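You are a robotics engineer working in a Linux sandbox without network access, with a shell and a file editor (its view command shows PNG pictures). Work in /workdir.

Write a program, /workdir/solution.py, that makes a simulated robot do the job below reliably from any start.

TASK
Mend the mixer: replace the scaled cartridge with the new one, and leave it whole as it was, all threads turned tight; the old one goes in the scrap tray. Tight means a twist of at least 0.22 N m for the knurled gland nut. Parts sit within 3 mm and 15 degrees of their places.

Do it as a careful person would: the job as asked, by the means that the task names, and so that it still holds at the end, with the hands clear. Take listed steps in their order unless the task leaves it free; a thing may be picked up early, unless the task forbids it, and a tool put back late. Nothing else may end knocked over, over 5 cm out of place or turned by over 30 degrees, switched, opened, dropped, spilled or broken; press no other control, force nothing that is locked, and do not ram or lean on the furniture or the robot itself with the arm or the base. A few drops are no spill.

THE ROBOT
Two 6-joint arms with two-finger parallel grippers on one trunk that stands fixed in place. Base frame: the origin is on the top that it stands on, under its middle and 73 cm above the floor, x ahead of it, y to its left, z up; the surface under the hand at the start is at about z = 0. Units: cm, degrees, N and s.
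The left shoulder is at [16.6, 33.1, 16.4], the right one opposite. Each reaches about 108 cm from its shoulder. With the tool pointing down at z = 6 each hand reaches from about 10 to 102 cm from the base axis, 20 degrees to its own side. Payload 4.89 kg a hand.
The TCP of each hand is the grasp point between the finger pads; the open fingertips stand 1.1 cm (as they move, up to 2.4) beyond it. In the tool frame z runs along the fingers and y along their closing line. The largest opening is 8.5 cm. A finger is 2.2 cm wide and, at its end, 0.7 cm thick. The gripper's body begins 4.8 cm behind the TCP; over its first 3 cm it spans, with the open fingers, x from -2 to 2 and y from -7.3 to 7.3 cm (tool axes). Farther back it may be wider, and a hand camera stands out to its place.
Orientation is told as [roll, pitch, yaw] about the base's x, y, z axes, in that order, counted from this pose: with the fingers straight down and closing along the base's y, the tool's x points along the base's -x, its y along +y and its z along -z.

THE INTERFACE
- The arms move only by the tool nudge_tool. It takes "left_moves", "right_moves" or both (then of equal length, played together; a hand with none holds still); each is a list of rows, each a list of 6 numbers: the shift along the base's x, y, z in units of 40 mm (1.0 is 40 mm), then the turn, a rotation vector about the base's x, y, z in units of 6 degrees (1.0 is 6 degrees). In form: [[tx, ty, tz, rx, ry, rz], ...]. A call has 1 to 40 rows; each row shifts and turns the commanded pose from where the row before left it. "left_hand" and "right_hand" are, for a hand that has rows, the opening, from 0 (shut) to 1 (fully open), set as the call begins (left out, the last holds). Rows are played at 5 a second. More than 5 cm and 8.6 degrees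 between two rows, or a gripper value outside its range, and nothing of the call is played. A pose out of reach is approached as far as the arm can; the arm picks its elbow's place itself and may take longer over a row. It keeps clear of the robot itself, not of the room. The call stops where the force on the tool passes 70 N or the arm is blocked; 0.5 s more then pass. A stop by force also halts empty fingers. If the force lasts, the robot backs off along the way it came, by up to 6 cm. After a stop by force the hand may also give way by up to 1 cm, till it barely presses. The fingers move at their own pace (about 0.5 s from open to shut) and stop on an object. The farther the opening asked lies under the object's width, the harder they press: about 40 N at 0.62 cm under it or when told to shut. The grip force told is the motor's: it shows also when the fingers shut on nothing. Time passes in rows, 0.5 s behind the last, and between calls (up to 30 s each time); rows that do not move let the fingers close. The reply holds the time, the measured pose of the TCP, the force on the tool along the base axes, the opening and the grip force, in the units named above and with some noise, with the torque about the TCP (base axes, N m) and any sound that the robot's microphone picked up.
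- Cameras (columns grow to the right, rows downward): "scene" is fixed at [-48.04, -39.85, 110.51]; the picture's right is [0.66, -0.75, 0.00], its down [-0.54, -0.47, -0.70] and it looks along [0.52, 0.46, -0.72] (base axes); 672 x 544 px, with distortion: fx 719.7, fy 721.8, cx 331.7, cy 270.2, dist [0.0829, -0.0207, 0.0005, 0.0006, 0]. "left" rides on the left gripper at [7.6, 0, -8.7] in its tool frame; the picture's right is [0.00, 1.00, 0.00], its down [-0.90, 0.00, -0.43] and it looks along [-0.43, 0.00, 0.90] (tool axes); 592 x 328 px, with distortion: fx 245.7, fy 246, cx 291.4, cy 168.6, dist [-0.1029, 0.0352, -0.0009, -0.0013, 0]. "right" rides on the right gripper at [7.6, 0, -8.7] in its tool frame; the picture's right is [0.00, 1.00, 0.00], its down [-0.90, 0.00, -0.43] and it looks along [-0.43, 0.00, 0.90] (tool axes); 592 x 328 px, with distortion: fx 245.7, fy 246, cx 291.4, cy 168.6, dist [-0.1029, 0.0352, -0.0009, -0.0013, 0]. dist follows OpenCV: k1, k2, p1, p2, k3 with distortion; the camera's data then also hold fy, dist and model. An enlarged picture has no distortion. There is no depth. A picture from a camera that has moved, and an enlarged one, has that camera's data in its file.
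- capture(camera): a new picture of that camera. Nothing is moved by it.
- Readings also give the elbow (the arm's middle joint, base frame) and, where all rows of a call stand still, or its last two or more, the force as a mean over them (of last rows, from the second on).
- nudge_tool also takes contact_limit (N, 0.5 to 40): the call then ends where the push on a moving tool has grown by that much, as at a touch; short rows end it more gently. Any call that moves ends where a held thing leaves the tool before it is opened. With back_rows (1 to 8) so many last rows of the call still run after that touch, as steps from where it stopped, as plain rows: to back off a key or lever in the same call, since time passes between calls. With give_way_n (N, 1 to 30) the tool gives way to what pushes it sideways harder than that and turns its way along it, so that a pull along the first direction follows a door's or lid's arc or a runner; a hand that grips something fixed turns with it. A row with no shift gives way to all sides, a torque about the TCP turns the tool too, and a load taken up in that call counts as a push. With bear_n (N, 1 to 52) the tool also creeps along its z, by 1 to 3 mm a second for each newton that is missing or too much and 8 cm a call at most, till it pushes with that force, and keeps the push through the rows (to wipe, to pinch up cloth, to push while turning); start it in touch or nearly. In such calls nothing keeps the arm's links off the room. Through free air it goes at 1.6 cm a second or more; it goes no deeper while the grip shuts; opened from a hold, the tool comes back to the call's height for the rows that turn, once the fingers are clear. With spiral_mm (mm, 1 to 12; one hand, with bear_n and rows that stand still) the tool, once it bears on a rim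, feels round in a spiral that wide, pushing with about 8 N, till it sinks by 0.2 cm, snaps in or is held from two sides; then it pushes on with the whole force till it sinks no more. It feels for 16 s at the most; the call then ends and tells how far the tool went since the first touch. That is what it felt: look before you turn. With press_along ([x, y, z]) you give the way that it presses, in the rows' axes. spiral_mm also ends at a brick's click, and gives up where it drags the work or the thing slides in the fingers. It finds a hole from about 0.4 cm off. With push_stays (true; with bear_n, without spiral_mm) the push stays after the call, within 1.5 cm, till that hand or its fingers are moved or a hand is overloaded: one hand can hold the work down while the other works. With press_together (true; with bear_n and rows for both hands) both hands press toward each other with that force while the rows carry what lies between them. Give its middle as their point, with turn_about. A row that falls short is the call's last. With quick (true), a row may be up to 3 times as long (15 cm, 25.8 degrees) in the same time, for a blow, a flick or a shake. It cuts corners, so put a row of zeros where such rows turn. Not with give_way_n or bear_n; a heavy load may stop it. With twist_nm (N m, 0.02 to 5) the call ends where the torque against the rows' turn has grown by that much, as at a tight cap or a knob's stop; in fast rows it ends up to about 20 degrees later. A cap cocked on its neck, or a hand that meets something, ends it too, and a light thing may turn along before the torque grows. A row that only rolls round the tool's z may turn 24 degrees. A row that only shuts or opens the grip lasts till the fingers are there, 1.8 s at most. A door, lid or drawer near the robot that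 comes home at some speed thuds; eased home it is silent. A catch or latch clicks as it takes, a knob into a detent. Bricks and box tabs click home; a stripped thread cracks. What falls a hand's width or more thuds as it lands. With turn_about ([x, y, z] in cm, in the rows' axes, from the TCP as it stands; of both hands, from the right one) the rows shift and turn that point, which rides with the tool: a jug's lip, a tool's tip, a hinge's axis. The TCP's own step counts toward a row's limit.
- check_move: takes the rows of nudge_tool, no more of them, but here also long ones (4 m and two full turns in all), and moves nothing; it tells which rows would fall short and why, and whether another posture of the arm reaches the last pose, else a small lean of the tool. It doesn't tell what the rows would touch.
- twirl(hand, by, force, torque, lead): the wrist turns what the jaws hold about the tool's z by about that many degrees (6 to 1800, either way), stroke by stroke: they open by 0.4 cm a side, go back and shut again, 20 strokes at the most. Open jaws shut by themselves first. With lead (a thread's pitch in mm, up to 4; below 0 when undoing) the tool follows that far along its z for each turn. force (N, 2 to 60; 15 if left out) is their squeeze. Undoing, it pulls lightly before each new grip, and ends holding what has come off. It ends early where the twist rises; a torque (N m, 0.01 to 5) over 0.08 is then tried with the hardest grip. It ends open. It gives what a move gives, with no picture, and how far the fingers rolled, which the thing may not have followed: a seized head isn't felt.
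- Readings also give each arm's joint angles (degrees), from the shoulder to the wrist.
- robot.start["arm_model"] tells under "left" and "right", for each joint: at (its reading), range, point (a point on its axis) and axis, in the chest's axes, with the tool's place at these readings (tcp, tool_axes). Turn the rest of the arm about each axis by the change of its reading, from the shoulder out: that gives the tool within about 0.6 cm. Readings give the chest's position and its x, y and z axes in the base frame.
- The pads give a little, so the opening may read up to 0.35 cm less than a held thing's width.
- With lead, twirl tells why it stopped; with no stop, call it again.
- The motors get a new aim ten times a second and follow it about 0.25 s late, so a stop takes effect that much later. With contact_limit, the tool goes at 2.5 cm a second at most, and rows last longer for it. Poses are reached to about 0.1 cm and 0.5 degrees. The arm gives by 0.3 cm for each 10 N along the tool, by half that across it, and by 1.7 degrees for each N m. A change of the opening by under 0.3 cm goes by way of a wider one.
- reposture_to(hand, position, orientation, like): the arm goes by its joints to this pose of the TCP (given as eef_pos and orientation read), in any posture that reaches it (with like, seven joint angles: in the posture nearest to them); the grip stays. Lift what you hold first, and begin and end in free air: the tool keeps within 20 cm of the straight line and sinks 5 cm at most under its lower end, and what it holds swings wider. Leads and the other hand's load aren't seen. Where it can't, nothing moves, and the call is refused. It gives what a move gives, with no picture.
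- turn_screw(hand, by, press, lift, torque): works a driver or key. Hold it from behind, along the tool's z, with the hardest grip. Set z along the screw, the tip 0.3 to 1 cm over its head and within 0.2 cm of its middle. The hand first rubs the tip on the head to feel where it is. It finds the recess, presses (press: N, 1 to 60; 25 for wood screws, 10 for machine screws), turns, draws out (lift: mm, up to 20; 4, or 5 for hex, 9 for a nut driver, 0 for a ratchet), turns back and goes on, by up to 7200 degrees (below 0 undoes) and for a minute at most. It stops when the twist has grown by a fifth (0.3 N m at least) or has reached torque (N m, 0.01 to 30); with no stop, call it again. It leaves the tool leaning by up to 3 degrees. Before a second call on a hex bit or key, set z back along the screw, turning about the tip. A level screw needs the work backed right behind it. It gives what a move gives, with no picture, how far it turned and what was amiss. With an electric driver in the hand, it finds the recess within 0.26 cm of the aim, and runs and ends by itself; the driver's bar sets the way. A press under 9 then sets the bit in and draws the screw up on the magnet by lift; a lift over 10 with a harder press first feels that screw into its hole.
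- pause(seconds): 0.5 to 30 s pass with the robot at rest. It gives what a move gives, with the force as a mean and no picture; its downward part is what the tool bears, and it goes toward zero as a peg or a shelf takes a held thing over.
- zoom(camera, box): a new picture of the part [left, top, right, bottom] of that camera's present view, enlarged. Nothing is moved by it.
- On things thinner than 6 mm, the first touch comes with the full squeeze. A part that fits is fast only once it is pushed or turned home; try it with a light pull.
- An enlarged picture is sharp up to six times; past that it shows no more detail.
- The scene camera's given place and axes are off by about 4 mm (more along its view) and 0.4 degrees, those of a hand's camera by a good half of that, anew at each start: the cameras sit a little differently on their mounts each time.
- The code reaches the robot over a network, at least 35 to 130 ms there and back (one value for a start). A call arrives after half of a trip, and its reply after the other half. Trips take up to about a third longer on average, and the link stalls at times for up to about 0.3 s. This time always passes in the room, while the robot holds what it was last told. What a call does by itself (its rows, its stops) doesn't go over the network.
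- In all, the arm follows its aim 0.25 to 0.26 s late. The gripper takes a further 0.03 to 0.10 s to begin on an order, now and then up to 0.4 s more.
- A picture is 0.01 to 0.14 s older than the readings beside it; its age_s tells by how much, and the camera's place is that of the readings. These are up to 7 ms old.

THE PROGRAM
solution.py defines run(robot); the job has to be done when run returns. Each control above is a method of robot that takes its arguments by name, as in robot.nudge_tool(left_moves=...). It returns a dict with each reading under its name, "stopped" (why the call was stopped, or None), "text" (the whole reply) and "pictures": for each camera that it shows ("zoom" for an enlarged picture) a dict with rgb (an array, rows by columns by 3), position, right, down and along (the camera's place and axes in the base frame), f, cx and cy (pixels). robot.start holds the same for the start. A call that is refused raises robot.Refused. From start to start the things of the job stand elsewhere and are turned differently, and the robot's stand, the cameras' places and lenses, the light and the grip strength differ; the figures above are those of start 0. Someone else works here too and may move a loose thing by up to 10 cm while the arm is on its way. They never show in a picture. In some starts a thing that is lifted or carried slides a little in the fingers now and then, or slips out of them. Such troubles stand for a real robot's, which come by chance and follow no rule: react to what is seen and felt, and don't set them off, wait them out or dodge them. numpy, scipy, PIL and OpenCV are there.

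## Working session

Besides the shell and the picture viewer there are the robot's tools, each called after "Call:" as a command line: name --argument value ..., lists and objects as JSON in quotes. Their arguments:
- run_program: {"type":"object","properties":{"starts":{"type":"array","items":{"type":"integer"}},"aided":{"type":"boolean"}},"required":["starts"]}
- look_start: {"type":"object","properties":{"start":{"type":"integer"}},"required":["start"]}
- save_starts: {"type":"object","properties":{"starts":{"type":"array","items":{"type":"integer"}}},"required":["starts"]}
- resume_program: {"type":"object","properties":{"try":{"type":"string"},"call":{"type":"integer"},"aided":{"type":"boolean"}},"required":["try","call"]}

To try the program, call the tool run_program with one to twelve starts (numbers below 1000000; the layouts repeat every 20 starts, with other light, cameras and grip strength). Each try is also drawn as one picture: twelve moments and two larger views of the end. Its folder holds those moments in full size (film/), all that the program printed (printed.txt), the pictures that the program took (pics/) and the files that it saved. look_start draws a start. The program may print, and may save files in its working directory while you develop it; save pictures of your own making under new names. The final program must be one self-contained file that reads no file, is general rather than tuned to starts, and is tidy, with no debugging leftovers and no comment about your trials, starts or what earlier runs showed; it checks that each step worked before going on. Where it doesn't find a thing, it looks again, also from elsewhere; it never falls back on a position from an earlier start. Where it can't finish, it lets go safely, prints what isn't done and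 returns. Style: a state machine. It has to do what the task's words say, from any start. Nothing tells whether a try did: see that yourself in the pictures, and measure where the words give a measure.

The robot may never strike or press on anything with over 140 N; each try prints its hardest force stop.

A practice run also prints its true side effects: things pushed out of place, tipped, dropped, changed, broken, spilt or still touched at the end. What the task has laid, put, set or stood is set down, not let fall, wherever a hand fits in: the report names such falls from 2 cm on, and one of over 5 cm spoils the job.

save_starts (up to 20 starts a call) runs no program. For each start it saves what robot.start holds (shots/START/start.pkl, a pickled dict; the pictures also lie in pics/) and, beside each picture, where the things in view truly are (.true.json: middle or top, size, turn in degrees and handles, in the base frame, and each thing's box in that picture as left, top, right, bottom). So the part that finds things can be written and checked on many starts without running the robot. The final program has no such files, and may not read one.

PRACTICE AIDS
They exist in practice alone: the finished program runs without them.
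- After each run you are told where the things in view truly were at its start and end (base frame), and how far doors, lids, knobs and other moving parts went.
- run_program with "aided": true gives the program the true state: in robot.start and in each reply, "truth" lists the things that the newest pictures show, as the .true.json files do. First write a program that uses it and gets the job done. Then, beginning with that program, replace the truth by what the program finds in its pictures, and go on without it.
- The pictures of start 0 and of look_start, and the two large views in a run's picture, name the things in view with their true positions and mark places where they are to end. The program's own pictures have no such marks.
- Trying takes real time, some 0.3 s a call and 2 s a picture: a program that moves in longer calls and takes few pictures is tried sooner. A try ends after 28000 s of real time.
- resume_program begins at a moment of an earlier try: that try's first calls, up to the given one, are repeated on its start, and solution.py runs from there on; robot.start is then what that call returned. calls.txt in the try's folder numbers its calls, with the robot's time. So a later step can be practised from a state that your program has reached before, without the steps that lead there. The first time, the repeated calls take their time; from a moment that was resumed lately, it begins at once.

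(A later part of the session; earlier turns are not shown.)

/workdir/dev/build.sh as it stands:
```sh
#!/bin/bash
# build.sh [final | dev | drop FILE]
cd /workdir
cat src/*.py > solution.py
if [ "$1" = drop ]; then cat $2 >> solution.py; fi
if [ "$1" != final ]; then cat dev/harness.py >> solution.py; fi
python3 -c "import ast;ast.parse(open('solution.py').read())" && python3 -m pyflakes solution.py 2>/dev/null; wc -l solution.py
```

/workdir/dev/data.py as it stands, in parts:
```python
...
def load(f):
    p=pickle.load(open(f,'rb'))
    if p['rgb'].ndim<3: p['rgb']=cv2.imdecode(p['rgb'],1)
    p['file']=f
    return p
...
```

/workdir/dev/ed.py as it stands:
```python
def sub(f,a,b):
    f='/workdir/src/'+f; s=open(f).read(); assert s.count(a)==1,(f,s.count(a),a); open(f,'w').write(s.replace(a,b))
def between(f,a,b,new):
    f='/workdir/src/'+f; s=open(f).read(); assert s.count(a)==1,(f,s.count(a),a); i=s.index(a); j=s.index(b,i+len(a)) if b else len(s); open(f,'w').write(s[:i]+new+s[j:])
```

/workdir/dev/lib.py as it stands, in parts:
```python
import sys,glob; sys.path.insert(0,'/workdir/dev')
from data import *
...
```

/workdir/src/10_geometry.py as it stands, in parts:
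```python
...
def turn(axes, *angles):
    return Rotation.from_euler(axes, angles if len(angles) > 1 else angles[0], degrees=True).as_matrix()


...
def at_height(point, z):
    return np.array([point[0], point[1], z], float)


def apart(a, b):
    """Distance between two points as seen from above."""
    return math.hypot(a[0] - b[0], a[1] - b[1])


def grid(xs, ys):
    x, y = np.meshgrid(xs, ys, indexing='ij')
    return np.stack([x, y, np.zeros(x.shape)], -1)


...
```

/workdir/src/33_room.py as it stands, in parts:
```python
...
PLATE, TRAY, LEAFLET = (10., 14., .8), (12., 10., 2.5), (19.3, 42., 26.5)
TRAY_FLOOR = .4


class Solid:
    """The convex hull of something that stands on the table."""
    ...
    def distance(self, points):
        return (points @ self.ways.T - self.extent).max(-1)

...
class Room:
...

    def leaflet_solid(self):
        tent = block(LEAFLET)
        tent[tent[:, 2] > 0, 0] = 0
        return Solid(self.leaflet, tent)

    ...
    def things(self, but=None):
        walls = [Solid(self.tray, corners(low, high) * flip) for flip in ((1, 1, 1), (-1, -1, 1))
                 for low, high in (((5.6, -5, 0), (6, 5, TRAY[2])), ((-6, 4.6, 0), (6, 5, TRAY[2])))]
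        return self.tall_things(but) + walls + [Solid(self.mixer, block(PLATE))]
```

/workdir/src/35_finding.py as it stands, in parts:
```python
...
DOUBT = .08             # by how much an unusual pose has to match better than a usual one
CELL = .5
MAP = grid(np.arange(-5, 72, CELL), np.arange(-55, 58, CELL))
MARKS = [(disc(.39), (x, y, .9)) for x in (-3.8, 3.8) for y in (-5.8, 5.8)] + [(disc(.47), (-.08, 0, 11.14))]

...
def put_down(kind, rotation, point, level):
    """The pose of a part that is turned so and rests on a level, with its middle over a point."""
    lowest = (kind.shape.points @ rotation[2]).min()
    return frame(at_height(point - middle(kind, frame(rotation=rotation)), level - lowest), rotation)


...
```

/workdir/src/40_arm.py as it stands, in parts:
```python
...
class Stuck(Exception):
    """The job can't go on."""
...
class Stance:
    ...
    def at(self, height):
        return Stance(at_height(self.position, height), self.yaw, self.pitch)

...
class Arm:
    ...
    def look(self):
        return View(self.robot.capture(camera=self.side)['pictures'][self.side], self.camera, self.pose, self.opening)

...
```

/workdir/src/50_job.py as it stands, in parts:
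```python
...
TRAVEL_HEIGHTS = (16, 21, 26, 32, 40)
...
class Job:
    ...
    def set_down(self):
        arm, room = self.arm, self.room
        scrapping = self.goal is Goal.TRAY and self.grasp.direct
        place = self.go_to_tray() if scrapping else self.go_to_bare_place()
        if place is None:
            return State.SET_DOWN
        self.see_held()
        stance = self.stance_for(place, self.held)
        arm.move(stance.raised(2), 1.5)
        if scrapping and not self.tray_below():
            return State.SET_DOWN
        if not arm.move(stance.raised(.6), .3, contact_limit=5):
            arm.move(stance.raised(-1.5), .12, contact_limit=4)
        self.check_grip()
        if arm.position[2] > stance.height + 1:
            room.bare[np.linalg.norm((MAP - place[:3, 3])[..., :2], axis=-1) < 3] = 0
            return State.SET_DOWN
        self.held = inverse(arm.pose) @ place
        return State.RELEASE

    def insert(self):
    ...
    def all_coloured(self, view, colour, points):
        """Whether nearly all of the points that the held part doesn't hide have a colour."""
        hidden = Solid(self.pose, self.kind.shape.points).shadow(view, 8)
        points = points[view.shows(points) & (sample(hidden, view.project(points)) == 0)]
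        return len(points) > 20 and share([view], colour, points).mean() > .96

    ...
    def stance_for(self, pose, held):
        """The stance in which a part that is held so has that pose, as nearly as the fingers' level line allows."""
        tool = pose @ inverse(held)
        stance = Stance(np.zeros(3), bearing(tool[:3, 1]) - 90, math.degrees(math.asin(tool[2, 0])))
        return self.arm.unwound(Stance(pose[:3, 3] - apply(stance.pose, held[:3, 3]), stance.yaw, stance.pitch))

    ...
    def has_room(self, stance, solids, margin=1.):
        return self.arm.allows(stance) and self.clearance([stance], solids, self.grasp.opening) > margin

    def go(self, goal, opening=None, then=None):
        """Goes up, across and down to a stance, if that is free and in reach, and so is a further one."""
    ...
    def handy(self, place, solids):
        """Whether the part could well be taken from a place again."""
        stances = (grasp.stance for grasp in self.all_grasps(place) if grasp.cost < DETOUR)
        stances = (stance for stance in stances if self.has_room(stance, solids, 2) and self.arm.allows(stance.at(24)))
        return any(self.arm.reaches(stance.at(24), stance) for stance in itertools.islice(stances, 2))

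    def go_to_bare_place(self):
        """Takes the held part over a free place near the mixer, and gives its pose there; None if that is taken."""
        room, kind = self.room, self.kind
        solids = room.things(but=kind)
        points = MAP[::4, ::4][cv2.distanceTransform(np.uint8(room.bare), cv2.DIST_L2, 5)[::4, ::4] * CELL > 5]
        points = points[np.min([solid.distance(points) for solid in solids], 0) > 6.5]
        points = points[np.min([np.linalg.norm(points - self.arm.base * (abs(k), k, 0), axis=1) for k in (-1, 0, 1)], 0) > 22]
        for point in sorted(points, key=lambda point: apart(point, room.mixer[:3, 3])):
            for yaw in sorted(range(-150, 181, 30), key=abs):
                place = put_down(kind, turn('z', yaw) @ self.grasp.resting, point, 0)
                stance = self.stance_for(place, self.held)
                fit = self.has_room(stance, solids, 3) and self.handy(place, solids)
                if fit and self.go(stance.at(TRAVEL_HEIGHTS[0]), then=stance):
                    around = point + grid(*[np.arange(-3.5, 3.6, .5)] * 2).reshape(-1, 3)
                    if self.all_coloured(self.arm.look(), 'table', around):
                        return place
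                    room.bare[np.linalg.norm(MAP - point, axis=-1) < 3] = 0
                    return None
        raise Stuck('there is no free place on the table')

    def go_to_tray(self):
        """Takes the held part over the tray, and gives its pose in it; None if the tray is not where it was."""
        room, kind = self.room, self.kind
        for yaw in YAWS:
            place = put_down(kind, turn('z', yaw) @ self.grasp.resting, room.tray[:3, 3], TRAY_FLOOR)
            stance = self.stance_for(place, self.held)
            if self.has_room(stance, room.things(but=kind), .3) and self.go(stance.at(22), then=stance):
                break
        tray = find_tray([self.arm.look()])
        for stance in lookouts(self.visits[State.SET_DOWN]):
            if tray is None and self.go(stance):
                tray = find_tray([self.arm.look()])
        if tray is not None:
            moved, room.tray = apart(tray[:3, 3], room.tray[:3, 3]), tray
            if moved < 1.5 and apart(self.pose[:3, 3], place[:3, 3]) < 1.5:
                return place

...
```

View /workdir/pics/a.png

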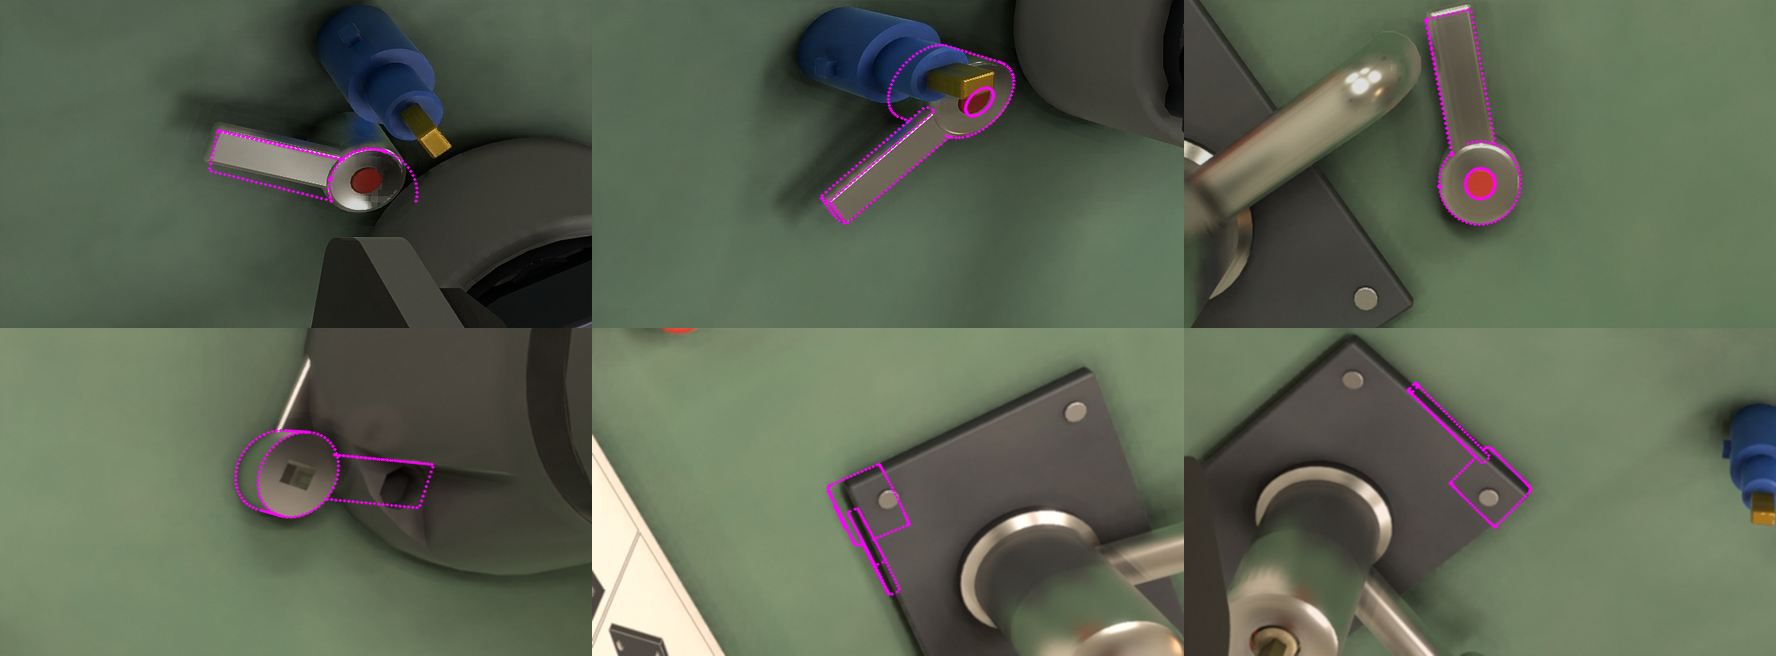

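Call:
run_program --starts '[41,42,43,45,47,48,50,52,54,55,57,59]' --aided true

```text
start 41: the program ran to its end; ended at 781 s after 575 calls; force stops 0; side effects: mixer nut on the floor; picture: runs/024_start41/film.png
truly, at the start (base frame, cm): new cartridge middle [30.3, 0.4, 3.2], turned -23.0 degrees; mixer lever middle [22.0, 10.0, 10.0], turned -90.0 degrees; chrome dome middle [24.0, 10.0, 6.9], turned -90.0 degrees; scrap tray top [20.3, -5.6, 0.4], turned -105.0 degrees; mixer leaflet middle [49.1, 6.5, 13.3], turned -100.0 degrees
truly, at the end (base frame, cm): new cartridge middle [30.3, 0.4, 3.2], turned -23.0 degrees; pressure ring middle [24.0, 10.1, 7.6], turned -87.0 degrees; mixer lever middle [21.1, 25.1, 1.1], turned -89.0 degrees; chrome dome middle [31.1, 25.0, 1.9], turned -90.0 degrees; scaled cartridge middle [24.0, 10.1, 7.2], turned -88.0 degrees; scrap tray top [20.3, -5.6, 0.4], turned -105.0 degrees; mixer leaflet middle [49.1, 6.5, 13.3], turned -100.0 degrees
[574] Gave up: step SEARCH failed 14 times.
[575] Not done: gland nut standing on the table; pressure ring standing on the table; scaled cartridge in the scrap tray; new cartridge fitted to the mixer; pressure ring fitted to the mixer; gland nut fitted to the mixer; dome fitted to the mixer; lever fitted to the mixer.
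[575] t 781.0 real 1317 extra: reco:lever-tab#62 sear:lever-tab#65 reco:nut-tab#134 sear:nut-tab#137 sear:nut-tab#165 ap sear:nut-tab#197 ap sear:nut-tab#234 sear:nut-tab#265 sear:nut-tab#294 appr:nut-tab#316 sear:nut-tab#319 sear:nut-tab#348 appr:nut-tab#376 sear:nut-tab#380 appr:nut-tab#409 sear:nut-tab#413 sear:nut-tab#442 appr:nut-tab#473 sear:nut-tab#477 appr:nut-tab#508 sear:nut-tab#512 appr:nut-tab#541 sear:nut-tab#545

start 42: the program ran to its end; ended at 700 s after 516 calls; force stops 0; side effects: none; picture: runs/024_start42/film.png
truly, at the start (base frame, cm): new cartridge middle [30.2, 32.4, 3.2], turned 69.0 degrees; mixer lever middle [32.0, 20.0, 10.0], turned -90.0 degrees; chrome dome middle [34.0, 20.0, 6.9], turned -90.0 degrees; scrap tray top [18.8, 4.2, 0.4], turned 100.0 degrees; mixer leaflet middle [54.5, 21.1, 13.3], turned -76.0 degrees; scrap tray middle [18.8, 4.2, 1.3], turned 100.0 degrees
truly, at the end (base frame, cm): new cartridge middle [34.0, 20.0, 7.2], turned -91.0 degrees; mixer lever middle [32.1, 20.0, 10.0], turned -91.0 degrees; chrome dome middle [34.0, 20.0, 6.9], turned -89.0 degrees; scaled cartridge middle [19.0, 4.4, 3.6], turned -88.0 degrees; scrap tray top [18.8, 4.2, 0.4], turned 100.0 degrees; mixer leaflet middle [54.5, 21.1, 13.3], turned -76.0 degrees; scrap tray middle [18.8, 4.2, 1.3], turned 100.0 degrees
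[516] Done: the mixer is whole with its new cartridge, and the scaled one is in the tray.
[516] t 699.8 real 1242 extra: reco:lever-tab#64 sear:lever-tab#67 reco:dome-mix#384 sear:dome-mix#387 ap gr li reco:lever-mix#432 sear:lever-mix#435 ap gr li sear:lever-mix#461 ap gr li se re ch appr:lever-mix#489 grip:lever-mix#496 lift:lever-mix#499 in re ch

start 43: the program ran to its end; ended at 699 s after 526 calls; force stops 0; side effects: none; picture: runs/024_start43/film.png
truly, at the start (base frame, cm): new cartridge middle [32.2, -2.4, 3.2], turned 123.0 degrees; mixer lever middle [32.0, 15.0, 10.0], turned -90.0 degrees; chrome dome middle [34.0, 15.0, 6.9], turned -90.0 degrees; scrap tray top [24.5, -13.9, 0.4], turned -55.0 degrees; mixer leaflet middle [55.2, 19.3, 13.3], turned -74.0 degrees; scrap tray middle [24.5, -13.9, 1.3], turned -55.0 degrees
truly, at the end (base frame, cm): mixer lever middle [32.0, 15.0, 10.0], turned -90.0 degrees; chrome dome middle [34.0, 15.0, 6.9], turned -90.0 degrees; scaled cartridge middle [24.5, -13.5, 3.6], turned -88.0 degrees; scrap tray top [24.5, -13.9, 0.4], turned -55.0 degrees; mixer leaflet middle [55.2, 19.3, 13.3], turned -74.0 degrees; scrap tray middle [24.5, -13.9, 1.3], turned -55.0 degrees
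[526] Done: the mixer is whole with its new cartridge, and the scaled one is in the tray.
[526] t 699.3 real 1230 extra: reco:lever-tab#58 sear:lever-tab#61 ap gr li se sear:lever-tab#92 ap gr li se re ch reco:dome-tab#161 sear:dome-tab#164 reco:dome-mix#468 sear:dome-mix#471 ap gr li

start 45: the program ran to its end; ended at 597 s after 453 calls; force stops 0; side effects: none; picture: runs/024_start45/film.png
truly, at the start (base frame, cm): new cartridge middle [22.0, -6.4, 3.2], turned -164.0 degrees; mixer lever middle [32.0, 5.0, 10.0], turned -90.0 degrees; chrome dome middle [34.0, 5.0, 6.9], turned -90.0 degrees; scrap tray top [35.9, -16.3, 0.4], turned 30.0 degrees; mixer leaflet middle [60.2, 4.7, 13.3], turned -86.0 degrees; scrap tray middle [35.9, -16.3, 1.3], turned 30.0 degrees
truly, at the end (base frame, cm): mixer lever middle [32.0, 5.0, 10.0], turned -90.0 degrees; chrome dome middle [34.0, 5.0, 6.9], turned -119.0 degrees; scaled cartridge middle [32.3, -16.2, 2.3], turned -103.0 degrees; scrap tray top [35.9, -16.3, 0.4], turned 29.0 degrees; mixer leaflet middle [60.2, 4.7, 13.3], turned -86.0 degrees; scrap tray middle [35.9, -16.3, 1.3], turned 29.0 degrees
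[453] Done: the mixer is whole with its new cartridge, and the scaled one is in the tray.
[453] t 596.8 real 1115 extra: reco:dome-tab#88 sear:dome-tab#91 reco:scaled-tra#185 sear:scaled-tra#188 reco:ring-mix#230 sear:ring-mix#233 ap gr li

start 47: the program ran to its end; ended at 523 s after 415 calls; force stops 0; side effects: none; picture: runs/024_start47/film.png
truly, at the start (base frame, cm): new cartridge middle [28.5, 32.4, 3.2], turned -173.0 degrees; mixer lever middle [32.0, 20.0, 10.0], turned -90.0 degrees; chrome dome middle [34.0, 20.0, 6.9], turned -90.0 degrees; scrap tray top [31.5, -2.2, 0.4], turned -70.0 degrees; mixer leaflet middle [57.2, 14.3, 13.3], turned -85.0 degrees; scrap tray middle [31.5, -2.2, 1.3], turned -70.0 degrees
truly, at the end (base frame, cm): new cartridge middle [34.0, 20.0, 7.2], turned 90.0 degrees; mixer lever middle [32.0, 20.0, 10.0], turned -90.0 degrees; chrome dome middle [34.0, 20.0, 6.9], turned -92.0 degrees; scaled cartridge middle [31.5, -1.9, 3.6], turned -89.0 degrees; scrap tray top [31.5, -2.2, 0.4], turned -70.0 degrees; mixer leaflet middle [57.2, 14.3, 13.3], turned -85.0 degrees; scrap tray middle [31.5, -2.2, 1.3], turned -70.0 degrees
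[415] Done: the mixer is whole with its new cartridge, and the scaled one is in the tray.
[415] t 522.8 real 1006 extra: reco:ring-tab#154 sear:ring-tab#157 reco:dome-mix#357 sear:dome-mix#360 ap gr li in

start 48: the program ran to its end; ended at 650 s after 484 calls; force stops 0; side effects: mixer worn was dropped, not set down; picture: runs/024_start48/film.png
truly, at the start (base frame, cm): new cartridge middle [29.1, 8.8, 3.2], turned 67.0 degrees; mixer lever middle [27.0, 20.0, 10.0], turned -90.0 degrees; chrome dome middle [29.0, 20.0, 6.9], turned -90.0 degrees; scrap tray top [29.1, -13.8, 0.4], turned -68.0 degrees; mixer leaflet middle [49.6, 15.9, 13.3], turned -90.0 degrees; scrap tray middle [29.1, -13.8, 1.3], turned -68.0 degrees
truly, at the end (base frame, cm): mixer lever middle [27.0, 20.0, 10.0], turned -90.0 degrees; chrome dome middle [29.0, 20.0, 6.9], turned -90.0 degrees; scaled cartridge middle [28.9, -13.9, 3.6], turned -89.0 degrees; scrap tray top [29.1, -13.8, 0.4], turned -68.0 degrees; mixer leaflet middle [49.6, 15.9, 13.3], turned -90.0 degrees; scrap tray middle [29.1, -13.8, 1.3], turned -68.0 degrees
[484] Done: the mixer is whole with its new cartridge, and the scaled one is in the tray.
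[484] t 649.6 real 1203 extra: reco:nut-tab#131 sear:nut-tab#134 reco:ring-tab#158 sear:ring-tab#161 reco:scaled-tra#182 sear:scaled-tra#185 reco:ring-mix#227 sear:ring-mix#230 ap gr li ap ap gr li re ch

start 50: the program ran to its end; ended at 728 s after 2487 calls; force stops 0; side effects: mixer worn was dropped, not set down; picture: runs/024_start50/film.png
truly, at the start (base frame, cm): new cartridge middle [9.9, 2.1, 3.2], turned 169.0 degrees; mixer lever middle [22.0, 15.0, 10.0], turned -90.0 degrees; chrome dome middle [24.0, 15.0, 6.9], turned -90.0 degrees; mixer leaflet middle [40.5, 18.8, 13.3], turned -86.0 degrees; scrap tray middle [18.9, -10.8, 1.3], turned -122.0 degrees
truly, at the end (base frame, cm): new cartridge middle [24.0, 15.0, 7.2], turned -90.0 degrees; pressure ring middle [21.8, -23.5, 0.4], turned -90.0 degrees; mixer lever middle [31.3, 0.5, 3.0], turned -87.0 degrees; knurled gland nut middle [42.9, -11.1, 1.5], turned -121.0 degrees; chrome dome middle [32.9, -11.1, 1.9], turned -60.0 degrees; scaled cartridge middle [19.0, -11.1, 3.6], turned -89.0 degrees; scrap tray top [18.9, -10.8, 0.4], turned -122.0 degrees; scrap tray middle [18.9, -10.8, 1.3], turned -122.0 degrees
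[2486] Gave up: step APPROACH failed 14 times.
[2487] Not done: pressure ring fitted to the mixer; gland nut fitted to the mixer; dome fitted to the mixer; lever fitted to the mixer.
[2487] t 728.3 real 1686 extra: reco:lever-tab#64 sear:lever-tab#67 reco:nut-tab#131 sear:nut-tab#134 ap gr un li reco:ring-tab#196 sear:ring-tab#199 reco:scaled-tra#220 sear:scaled-tra#223 sear:ring-mix#258 ap sear:ring-mix#429 ap sear:ring-mix#599 appr:ring-mix#603 sear:ring-mix#773 appr:ring-mix#777 sear:ring-mix#942 appr:ring-mix#947 sear:ring-mix#1112 appr:ring-mix#1116 sear:ring-mix#1281 appr:ring-mix#1285 sear:ring-mix#1455 appr:ring-mix#1460 sear:ring-mix#1625 appr:ring-mix#1629 sear:ring-mix#1794 appr:ring-mix#1798 sear:ring-mix#1963 appr:ring-mix#1968 sear:ring-mix#2138 appr:ring-mix#2142 sear:ring-mix#2312 appr:ring-mix#2316 sear:ring-mix#2481

start 52: the program ran to its end; ended at 753 s after 604 calls; force stops 0; side effects: none; picture: runs/024_start52/film.png
truly, at the start (base frame, cm): new cartridge middle [44.9, 18.1, 3.2], turned 87.0 degrees; mixer lever middle [32.0, 15.0, 10.0], turned -90.0 degrees; chrome dome middle [34.0, 15.0, 6.9], turned -90.0 degrees; scrap tray top [32.2, -14.1, 0.4], turned -79.0 degrees; mixer leaflet middle [59.2, 22.1, 13.3], turned -93.0 degrees; scrap tray middle [32.2, -14.1, 1.3], turned -79.0 degrees
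truly, at the end (base frame, cm): new cartridge middle [34.0, 15.0, 7.2], turned 89.0 degrees; mixer lever middle [32.0, 15.0, 10.0], turned -90.0 degrees; chrome dome middle [34.0, 15.0, 6.9], turned -88.0 degrees; scaled cartridge middle [32.6, -14.0, 3.6], turned -88.0 degrees; scrap tray top [32.2, -14.1, 0.4], turned -79.0 degrees; mixer leaflet middle [59.3, 22.1, 13.3], turned -93.0 degrees; scrap tray middle [32.2, -14.1, 1.3], turned -79.0 degrees
[604] Done: the mixer is whole with its new cartridge, and the scaled one is in the tray.
[604] t 752.6 real 1329 extra: reco:dome-tab#87 sear:dome-tab#90 reco:nut-tab#134 sear:nut-tab#137 ap gr li se sear:nut-tab#180 ap gr li se re ch reco:new-mix#283 sear:new-mix#286 ap gr li ap gr li in re ch reco:ring-mix#356 sear:ring-mix#359 ap gr li in sear:dome-mix#521 ap reco:dome-mix#546 sear:dome-mix#549 ap gr li in

start 54: the program ran to its end; ended at 587 s after 449 calls; force stops 0; side effects: none; picture: runs/024_start54/film.png
truly, at the start (base frame, cm): new cartridge middle [30.2, -4.8, 3.2], turned -47.0 degrees; mixer lever middle [27.0, 10.0, 10.0], turned -90.0 degrees; chrome dome middle [29.0, 10.0, 6.9], turned -90.0 degrees; scrap tray top [17.5, -13.4, 0.4], turned 131.0 degrees; mixer leaflet middle [52.4, 9.9, 13.3], turned -78.0 degrees
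truly, at the end (base frame, cm): mixer lever middle [27.0, 10.0, 10.0], turned -90.0 degrees; chrome dome middle [29.0, 10.0, 6.9], turned -83.0 degrees; scaled cartridge middle [18.0, -13.5, 3.6], turned -89.0 degrees; scrap tray top [17.5, -13.4, 0.4], turned 131.0 degrees; mixer leaflet middle [52.4, 9.9, 13.3], turned -78.0 degrees; scrap tray middle [17.5, -13.4, 1.3], turned 131.0 degrees
[449] Done: the mixer is whole with its new cartridge, and the scaled one is in the tray.
[449] t 586.5 real 1109 extra: reco:nut-tab#131 sear:nut-tab#134 reco:ring-tab#158 sear:ring-tab#161 reco:nut-mix#250 sear:nut-mix#253 ap gr li ap gr li re ch reco:dome-mix#392 sear:dome-mix#395 ap gr li in

start 55: the program ran to its end; ended at 560 s after 414 calls; force stops 0; side effects: none; picture: runs/024_start55/film.png
truly, at the start (base frame, cm): new cartridge middle [20.2, -9.3, 3.2], turned -98.0 degrees; mixer lever middle [22.0, 5.0, 10.0], turned -90.0 degrees; chrome dome middle [24.0, 5.0, 6.9], turned -90.0 degrees; scrap tray top [32.1, -23.5, 0.4], turned -73.0 degrees; mixer leaflet middle [43.7, 14.1, 13.3], turned -72.0 degrees; scrap tray middle [32.1, -23.5, 1.3], turned -73.0 degrees
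truly, at the end (base frame, cm): mixer lever middle [22.0, 5.0, 10.0], turned -90.0 degrees; chrome dome middle [24.0, 5.0, 6.9], turned -90.0 degrees; scaled cartridge middle [32.0, -23.5, 3.6], turned -88.0 degrees; scrap tray top [32.1, -23.5, 0.4], turned -73.0 degrees; mixer leaflet middle [43.7, 14.1, 13.3], turned -72.0 degrees; scrap tray middle [32.1, -23.5, 1.3], turned -73.0 degrees
[414] Done: the mixer is whole with its new cartridge, and the scaled one is in the tray.
[414] t 559.5 real 1077 extra: reco:ring-tab#157 sear:ring-tab#160 reco:scaled-tra#184 sear:scaled-tra#187

start 57: the program ran to its end; ended at 622 s after 470 calls; force stops 0; side effects: none; picture: runs/024_start57/film.png
truly, at the start (base frame, cm): new cartridge middle [19.7, 13.3, 3.2], turned 76.0 degrees; mixer lever middle [32.0, 10.0, 10.0], turned -90.0 degrees; chrome dome middle [34.0, 10.0, 6.9], turned -90.0 degrees; scrap tray top [33.9, -8.8, 0.4], turned 98.0 degrees; mixer leaflet middle [60.5, 15.1, 13.3], turned -82.0 degrees; scrap tray middle [33.9, -8.8, 1.3], turned 98.0 degrees
truly, at the end (base frame, cm): mixer lever middle [32.1, 10.0, 10.0], turned -90.0 degrees; chrome dome middle [34.0, 10.0, 6.9], turned -63.0 degrees; scaled cartridge middle [33.9, -8.9, 3.6], turned -88.0 degrees; scrap tray top [33.9, -8.8, 0.4], turned 98.0 degrees; mixer leaflet middle [60.5, 15.1, 13.3], turned -82.0 degrees; scrap tray middle [33.9, -8.8, 1.3], turned 98.0 degrees
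[470] Done: the mixer is whole with its new cartridge, and the scaled one is in the tray.
[470] t 621.6 real 1149 extra: reco:nut-tab#134 sear:nut-tab#137 ap gr li se sear:nut-tab#164 ap gr li se re ch ap gr li in pr re ch reco:dome-mix#412 sear:dome-mix#415 ap gr li

start 59: the program ran to its end; ended at 607 s after 475 calls; force stops 0; side effects: none; picture: runs/024_start59/film.png
truly, at the start (base frame, cm): new cartridge middle [40.4, 5.2, 3.2], turned 158.0 degrees; mixer lever middle [32.0, 20.0, 10.0], turned -90.0 degrees; chrome dome middle [34.0, 20.0, 6.9], turned -90.0 degrees; scrap tray top [31.4, -8.7, 0.4], turned -52.0 degrees; mixer leaflet middle [58.1, 14.5, 13.3], turned -84.0 degrees; scrap tray middle [31.4, -8.7, 1.3], turned -52.0 degrees
truly, at the end (base frame, cm): mixer lever middle [32.1, 20.0, 10.0], turned -90.0 degrees; chrome dome middle [34.0, 20.0, 6.9], turned -89.0 degrees; scaled cartridge middle [31.5, -8.4, 3.6], turned -92.0 degrees; scrap tray top [31.4, -8.7, 0.4], turned -52.0 degrees; mixer leaflet middle [58.1, 14.5, 13.3], turned -84.0 degrees; scrap tray middle [31.4, -8.7, 1.3], turned -52.0 degrees
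[475] Done: the mixer is whole with its new cartridge, and the scaled one is in the tray.
[475] t 607.2 real 1144 extra: reco:scaled-tra#179 sear:scaled-tra#182 reco:ring-mix#228 sear:ring-mix#231 ap gr li in reco:nut-mix#274 sear:nut-mix#277 ap gr li sear:nut-mix#303 ap gr li se re ch appr:nut-mix#337 grip:nut-mix#344 lift:nut-mix#347 in re ch
```

```bash
cd /workdir/runs; f=$(find 024_start41 -name log.txt); grep -n '##' $f | sed -n '/FORCED DROP nut/,$p' | cut -c1-190 | head -50; f=$(find 024_start50 -name log.txt); grep -n 'FORCED' $f; sed -n '/APPROACH ring-mix 1 /,$p' $f | cut -c1-200 | head -30; grep -h 'FORCED DROP scaled' 024_start*/log.txt 024_start*/*/log.txt
```

```text
156:## FORCED DROP nut [24.39 12.57 16.05] set_down_nut-tab
157:## RECOVER nut-tab 1 t 177.2
161:## SEARCH nut-tab 1 t 181.5
165:##    find_on_mixer nut 0.22 foot [23.99 10.01  5.72] tilt 0 yaw -0 (1.9s)
169:##    find_on_mixer nut 0.34 foot [24.   10.    6.11] tilt 0 yaw -0 (1.8s)
173:##    find_on_mixer nut 0.29 foot [24.   10.    5.17] tilt 0 yaw -0 (1.5s)
177:##    find_on_mixer nut 0.27 foot [24.   10.01  5.71] tilt 0 yaw -0 (1.7s)
181:##    find_on_mixer nut 0.27 foot [24.   10.    5.29] tilt 0 yaw -0 (1.5s)
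185:##    find_on_mixer nut 0.21 foot [24.   10.01  5.3 ] tilt 0 yaw -0 (1.4s)
189:##    find_on_mixer nut 0.34 foot [23.99 10.    5.47] tilt 0 yaw -0 (1.5s)
190:## SEARCH nut-tab 2 t 218.1
194:##    find_on_mixer nut 0.51 foot [23.99 10.01  5.17] tilt 0 yaw -0 (1.8s)
198:##    find_on_mixer nut 0.26 foot [24.   10.    5.82] tilt 0 yaw -0 (1.4s)
202:##    find_on_mixer nut 0.31 foot [23.99 10.    5.13] tilt 0 yaw -0 (1.9s)
206:##    find_on_mixer nut 0.32 foot [24.   10.01  5.56] tilt 0 yaw -0 (1.6s)
210:##    find_on_mixer nut 0.50 foot [24.   10.    4.96] tilt 0 yaw -0 (1.8s)
214:##    find_on_mixer nut 0.21 foot [24.   10.01  5.1 ] tilt 0 yaw -0 (1.7s)
218:##    find_on_mixer nut 0.44 foot [24.   10.01  4.94] tilt 0 yaw -0 (1.3s)
219:## APPROACH nut-tab 2 t 256.9
223:##    find_on_mixer nut 0.32 foot [23.99 10.01  5.35] tilt 0 yaw -0 (1.4s)
224:## SEARCH nut-tab 3 t 261.4
229:##    find_on_mixer nut 0.46 foot [23.99 10.    5.22] tilt 0 yaw -0 (1.9s)
233:##    find_on_mixer nut 0.31 foot [24.   10.01  5.37] tilt 0 yaw -0 (1.5s)
237:##    find_resting nut 0.00 None (2.4s)
239:##    find_on_mixer nut 0.29 foot [24.33  9.22  6.31] tilt 42 yaw 0 (1.8s)
243:##    find_on_mixer nut 0.32 foot [23.99 10.    5.58] tilt 0 yaw -0 (1.6s)
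248:##    find_resting nut 0.00 None (2.4s)
250:##    find_on_mixer nut 0.36 foot [24.   10.01  5.01] tilt 0 yaw -0 (1.5s)
254:##    find_resting nut 0.00 None (2.4s)
256:##    find_on_mixer nut 0.23 foot [24.   10.    6.27] tilt 0 yaw -0 (1.4s)
260:##    find_on_mixer nut 0.57 foot [24.   10.01  5.14] tilt 0 yaw -0 (1.6s)
261:## APPROACH nut-tab 3 t 317.1
265:##    find_on_mixer nut 0.33 foot [23.99 10.01  5.37] tilt 0 yaw -0 (1.7s)
266:## SEARCH nut-tab 4 t 321.9
271:##    find_on_mixer nut 0.41 foot [24.   10.    5.18] tilt 0 yaw -0 (1.6s)
275:##    find_on_mixer nut 0.32 foot [24.   10.01  5.29] tilt 0 yaw -0 (1.6s)
279:##    find_resting nut 0.00 None (2.4s)
281:##    find_on_mixer nut 0.30 foot [24.   10.01  5.33] tilt 0 yaw -0 (1.5s)
285:##    find_resting nut 0.00 None (2.6s)
289:##    find_resting nut 0.00 None (2.4s)
291:##    find_on_mixer nut 0.26 foot [24.   10.01  5.67] tilt 0 yaw -0 (1.7s)
299:## SEARCH nut-tab 5 t 362.6
303:##    find_on_mixer nut 0.28 foot [24.   10.    6.53] tilt 0 yaw -0 (1.7s)
307:##    find_on_mixer nut 0.26 foot [24.  10.   5.9] tilt 0 yaw -0 (1.6s)
311:##    find_resting nut 0.00 None (2.7s)
313:##    find_on_mixer nut 0.27 foot [23.99 10.    5.9 ] tilt 0 yaw -0 (1.7s)
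317:##    find_resting nut 0.00 None (2.5s)
321:##    find_on_mixer nut 0.47 foot [24.   10.01  5.02] tilt 0 yaw -0 (1.8s)
329:## SEARCH nut-tab 6 t 400.8
333:##    find_on_mixer nut 0.32 foot [24.   10.    5.37] tilt 0 yaw -0 (1.4s)
68:## FORCED DROP lever [25.17  1.04 13.08] set_down_lever-tab
151:## FORCED DROP nut [23.98 15.09 15.93] lift_nut-tab
233:## FORCED DROP ring [ 27.2  -21.     2.94] set_down_ring-tab
266:## FORCED DROP scaled [ 18.95 -10.99  13.76] set_down_scaled-tra
## APPROACH ring-mix 1 t 354.2
253 nudge {moves: 1} t=355.6 p=[24.06, 14.86, 16.01] o=[-0.1, -0.2, 77.0] F=[-0.4, -0.3, 0.4] T=-0.01 w=3.57 gf=0.1 
254 nudge {moves: 11, hand: 1.0} t=358.6 p=[26.72, -20.95, 15.72] o=[0.3, 0.0, 0.0] F=[0.0, -0.4, 0.0] T=-0.03 w=8.53 gf=0.1 
255 nudge {moves: 3} t=359.8 p=[26.88, -21.07, 9.13] o=[0.2, 0.0, 0.1] F=[-0.1, 0.5, -0.1] T=-0.01 w=8.53 gf=0.1 
256 zoom approach_ring-mix
##    refit ring 0.82 foot [ 27.09 -21.03  -0.01] tilt 2 yaw -0 | err [-0.02 -0.03 -0.03] tilt 0 dyaw -0 (0.2s)
257 nudge {moves: 7, hand: 0.58} t=362.1 p=[26.97, -21.02, 4.38] o=[0.2, 0.0, 0.1] F=[0.3, 1.0, -0.3] T=-0.01 w=4.95 gf=0.0 
258 zoom approach_ring-mix
##    refit ring 0.02 foot [ 28.28 -19.21  -0.01] tilt 2 yaw -0 | err [ 6.47  4.3  -0.03] tilt 0 dyaw -0 (0.2s)
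##    find_resting ring 0.00 None (1.8s)
## SEARCH ring-mix 1 t 362.1
260 nudge {moves: 5} t=366.0 p=[26.99, -21.07, 16.04] o=[0.3, -0.1, 0.1] F=[0.2, 0.6, 0.4] T=-0.03 w=4.95 gf=0.1 
261 nudge {moves: 3, hand: 1.0} t=367.2 p=[27.11, -20.93, 24.01] o=[0.3, -0.2, 0.0] F=[0.3, 1.1, 0.0] T=0.01 w=8.52 gf=0.0 
262 capture search_ring-mix
263 zoom search_ring-mix
##    find_resting ring 0.92 foot [ 21.83 -23.41   0.  ] tilt 0 yaw 0 | err [ 0.03  0.09 -0.02] tilt 0 dyaw 0 (1.9s)
264 zoom search_ring-mix
##    find_resting ring 0.00 None (2.1s)
## APPROACH ring-mix 2 t 367.2
   check right hand would fall short: row 4 (row 4: the arm would meet the robot's body; short by 1.2 cm and 0.0 degrees; no clear posture reaches the last pose from her
   check right hand would fall short: row 4 (row 4: the arm would meet the robot's body; short by 1.0 cm and 0.0 degrees; no clear posture reaches the last pose from her
   check right hand would fall short: row 5 (row 5: the arm would meet the robot's body; short by 1.0 cm and 0.0 degrees; no clear posture reaches the last pose from her
   check right hand would fall short: row 5 (row 5: the arm would meet the robot's body; short by 1.0 cm and 0.0 degrees; no clear posture reaches the last pose from her
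   check right hand would fall short: row 7 (row 7: the arm would meet the robot's body; short by 0.7 cm and 0.0 degrees; no clear posture reaches the last pose from her
   check right hand would fall short: row 4 (row 4: the arm would meet the robot's body; short by 1.0 cm and 0.0 degrees; no clear posture reaches the last pose from her
   check right hand would fall short: row 4 (row 4: the arm would meet the robot's body; short by 1.0 cm and 0.0 degrees; no clear posture reaches the last pose from her
   check right hand would fall short: row 5 (row 5: the arm would meet the robot's body; short by 1.0 cm and 0.0 degrees; no clear posture reaches the last pose from her
   check right hand would fall short: row 5 (row 5: the arm would meet the robot's body; short by 0.7 cm and 0.0 degrees; no clear posture reaches the last pose from her
   check right hand would fall short: row 7 (row 7: the arm would meet the robot's body; short by 1.0 cm and 0.0 degrees; no clear posture reaches the last pose from her
   check right hand would fall short: row 5 (row 5: the arm would meet the robot's body; short by 1.0 cm and 0.0 degrees; no clear posture reaches the last pose from her
## FORCED DROP scaled [ 36.07 -15.9    7.49] set_down_scaled-tra
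## FORCED DROP scaled [ 29.05 -13.98  19.34] set_down_scaled-tra
## FORCED DROP scaled [ 18.95 -10.99  13.76] set_down_scaled-tra
## FORCED DROP scaled [ 31.97 -23.5    6.66] set_down_scaled-tra
## FORCED DROP scaled [31.63 -8.46  8.35] set_down_scaled-tragrep: 024_start*/*/log.txt: No such file or directory
```

```bash
cd /workdir; python3 - <<'EOF'
import pickle,glob
s=pickle.load(open(glob.glob('shots/*/start.pkl')[0],'rb'))
print(s['chest position'],s['arm_model']['right']['point'][:2])
EOF
f=runs/024_start50/log.txt; sed -n '/APPROACH ring-mix 2 /,/SEARCH ring-mix 2/p' $f | cut -c1-160 | sed 's/row [0-9]*//g' | sort | uniq -c | sort -rn | head -20; ls runs/024_start50 | head -3; du -sh runs; df -h . | tail -1
```

```text
[-0.01, 0.01, 16.4] [[6.0, -42.0, 0.0], [1.31, -29.02, 0.0]]
     50    check right hand would fall short:  (: the arm would meet the robot's body; short by 0.9 cm and 0.0 degrees; no clear posture reaches the last pose
     37    check right hand would fall short:  (: the arm would meet the robot's body; short by 0.7 cm and 0.0 degrees; no clear posture reaches the last pose
     36    check right hand would fall short:  (: the arm would meet the robot's body; short by 1.0 cm and 0.0 degrees; no clear posture reaches the last pose
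      9    check right hand would fall short:  (: the arm would meet the robot's body; short by 0.9 cm and 0.0 degrees; no clear posture reaches the last po
      6    check right hand would fall short:  (: the arm would meet the robot's body; short by 1.1 cm and 0.0 degrees; no clear posture reaches the last po
      6    check right hand would fall short:  (: the arm would meet the robot's body; short by 1.0 cm and 0.0 degrees; no clear posture reaches the last po
      6    check right hand would fall short:  (: the arm would meet the robot's body; short by 0.7 cm and 0.0 degrees; no clear posture reaches the last po
      6    check right hand would fall short:  (: the arm would meet the robot's body; short by 0.6 cm and 0.0 degrees; no clear posture reaches the last pose
      5    check right hand would fall short:  (: the arm would meet the robot's body; short by 0.8 cm and 0.0 degrees; no clear posture reaches the last pose
      4    check right hand would fall short:  (: the arm would meet the robot's body; short by 1.2 cm and 0.0 degrees; no clear posture reaches the last pose
      1 ## SEARCH ring-mix 2 t 367.2
      1 ## APPROACH ring-mix 2 t 367.2
011_survey_new-tab.pkl
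014_survey_new-tab.pkl
017_survey_new-tab.pkl
3.3G	runs
/dev/vda        252G  4.8G   77G   6% /
```

```bash
cd /workdir; python3 - <<'EOF'
import sys; sys.path.insert(0,'/workdir/dev')
from ed import *
F='50_job.py'
between(F,"    def go_to_bare_place(self):","    def go_to_tray",'''    def bare_places(self, solids):
        """Free points of the table; first those near the mixer and well within the arm's reach."""
        room, base = self.room, self.arm.base
        points = MAP[::4, ::4][cv2.distanceTransform(np.uint8(room.bare), cv2.DIST_L2, 5)[::4, ::4] * CELL > 5]
        points = points[np.min([solid.distance(points) for solid in solids], 0) > 6.5]
        points = [point for point in points if min(apart(point, base * (abs(k), k, 0)) for k in (-1, 0, 1)) > 22]
        return sorted(points, key=lambda point: apart(point, room.mixer[:3, 3]) + 2 * max(abs(apart(point, base) - 52), 16))

    def go_to_bare_place(self):
        """Takes the held part over a free place, and gives its pose there; None if the place turns out to be taken."""
        solids = self.room.things(but=self.kind)
        for point, yaw in itertools.product(self.bare_places(solids), sorted(range(-150, 181, 30), key=abs)):
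            place = put_down(self.kind, turn('z', yaw) @ self.grasp.resting, point, 0)
            stance = self.stance_for(place, self.held)
            fit = self.has_room(stance, solids, 3) and self.handy(place, solids)
            if fit and self.go(stance.at(TRAVEL_HEIGHTS[0]), then=stance):
                around = point + grid(*[np.arange(-3.5, 3.6, .5)] * 2).reshape(-1, 3)
                return place if self.all_coloured(self.arm.look(), 'table', around) else self.room.rule_out(point)
        raise Stuck('there is no free place on the table')

''')
sub(F,"""                return place if self.all_coloured(self.arm.look(), 'table', around) else self.room.rule_out(point)
""","""                if self.all_coloured(self.arm.look(), 'table', around):
                    return place
                self.room.rule_out(point)
                return None
""")
sub(F,"""            room.bare[np.linalg.norm((MAP - place[:3, 3])[..., :2], axis=-1) < 3] = 0
""","""            room.rule_out(place[:3, 3])
""")
sub('33_room.py',"""    def leaflet_solid(self):""","""    def rule_out(self, point):
        \"\"\"Notes that the table is not bare round a point.\"\"\"
        self.bare[np.linalg.norm(MAP - at_height(point, 0), axis=-1) < 3] = 0

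    def leaflet_solid(self):""")
sub('35_finding.py',"""CELL = .5
MAP = grid(np.arange(-5, 72, CELL), np.arange(-55, 58, CELL))
""","")
sub('33_room.py',"""TRAY_FLOOR = .4
""","""TRAY_FLOOR = .4
CELL = .5
MAP = grid(np.arange(-5, 72, CELL), np.arange(-55, 58, CELL))
""")
EOF
dev/build.sh dev
```

```text
1476 solution.py
```

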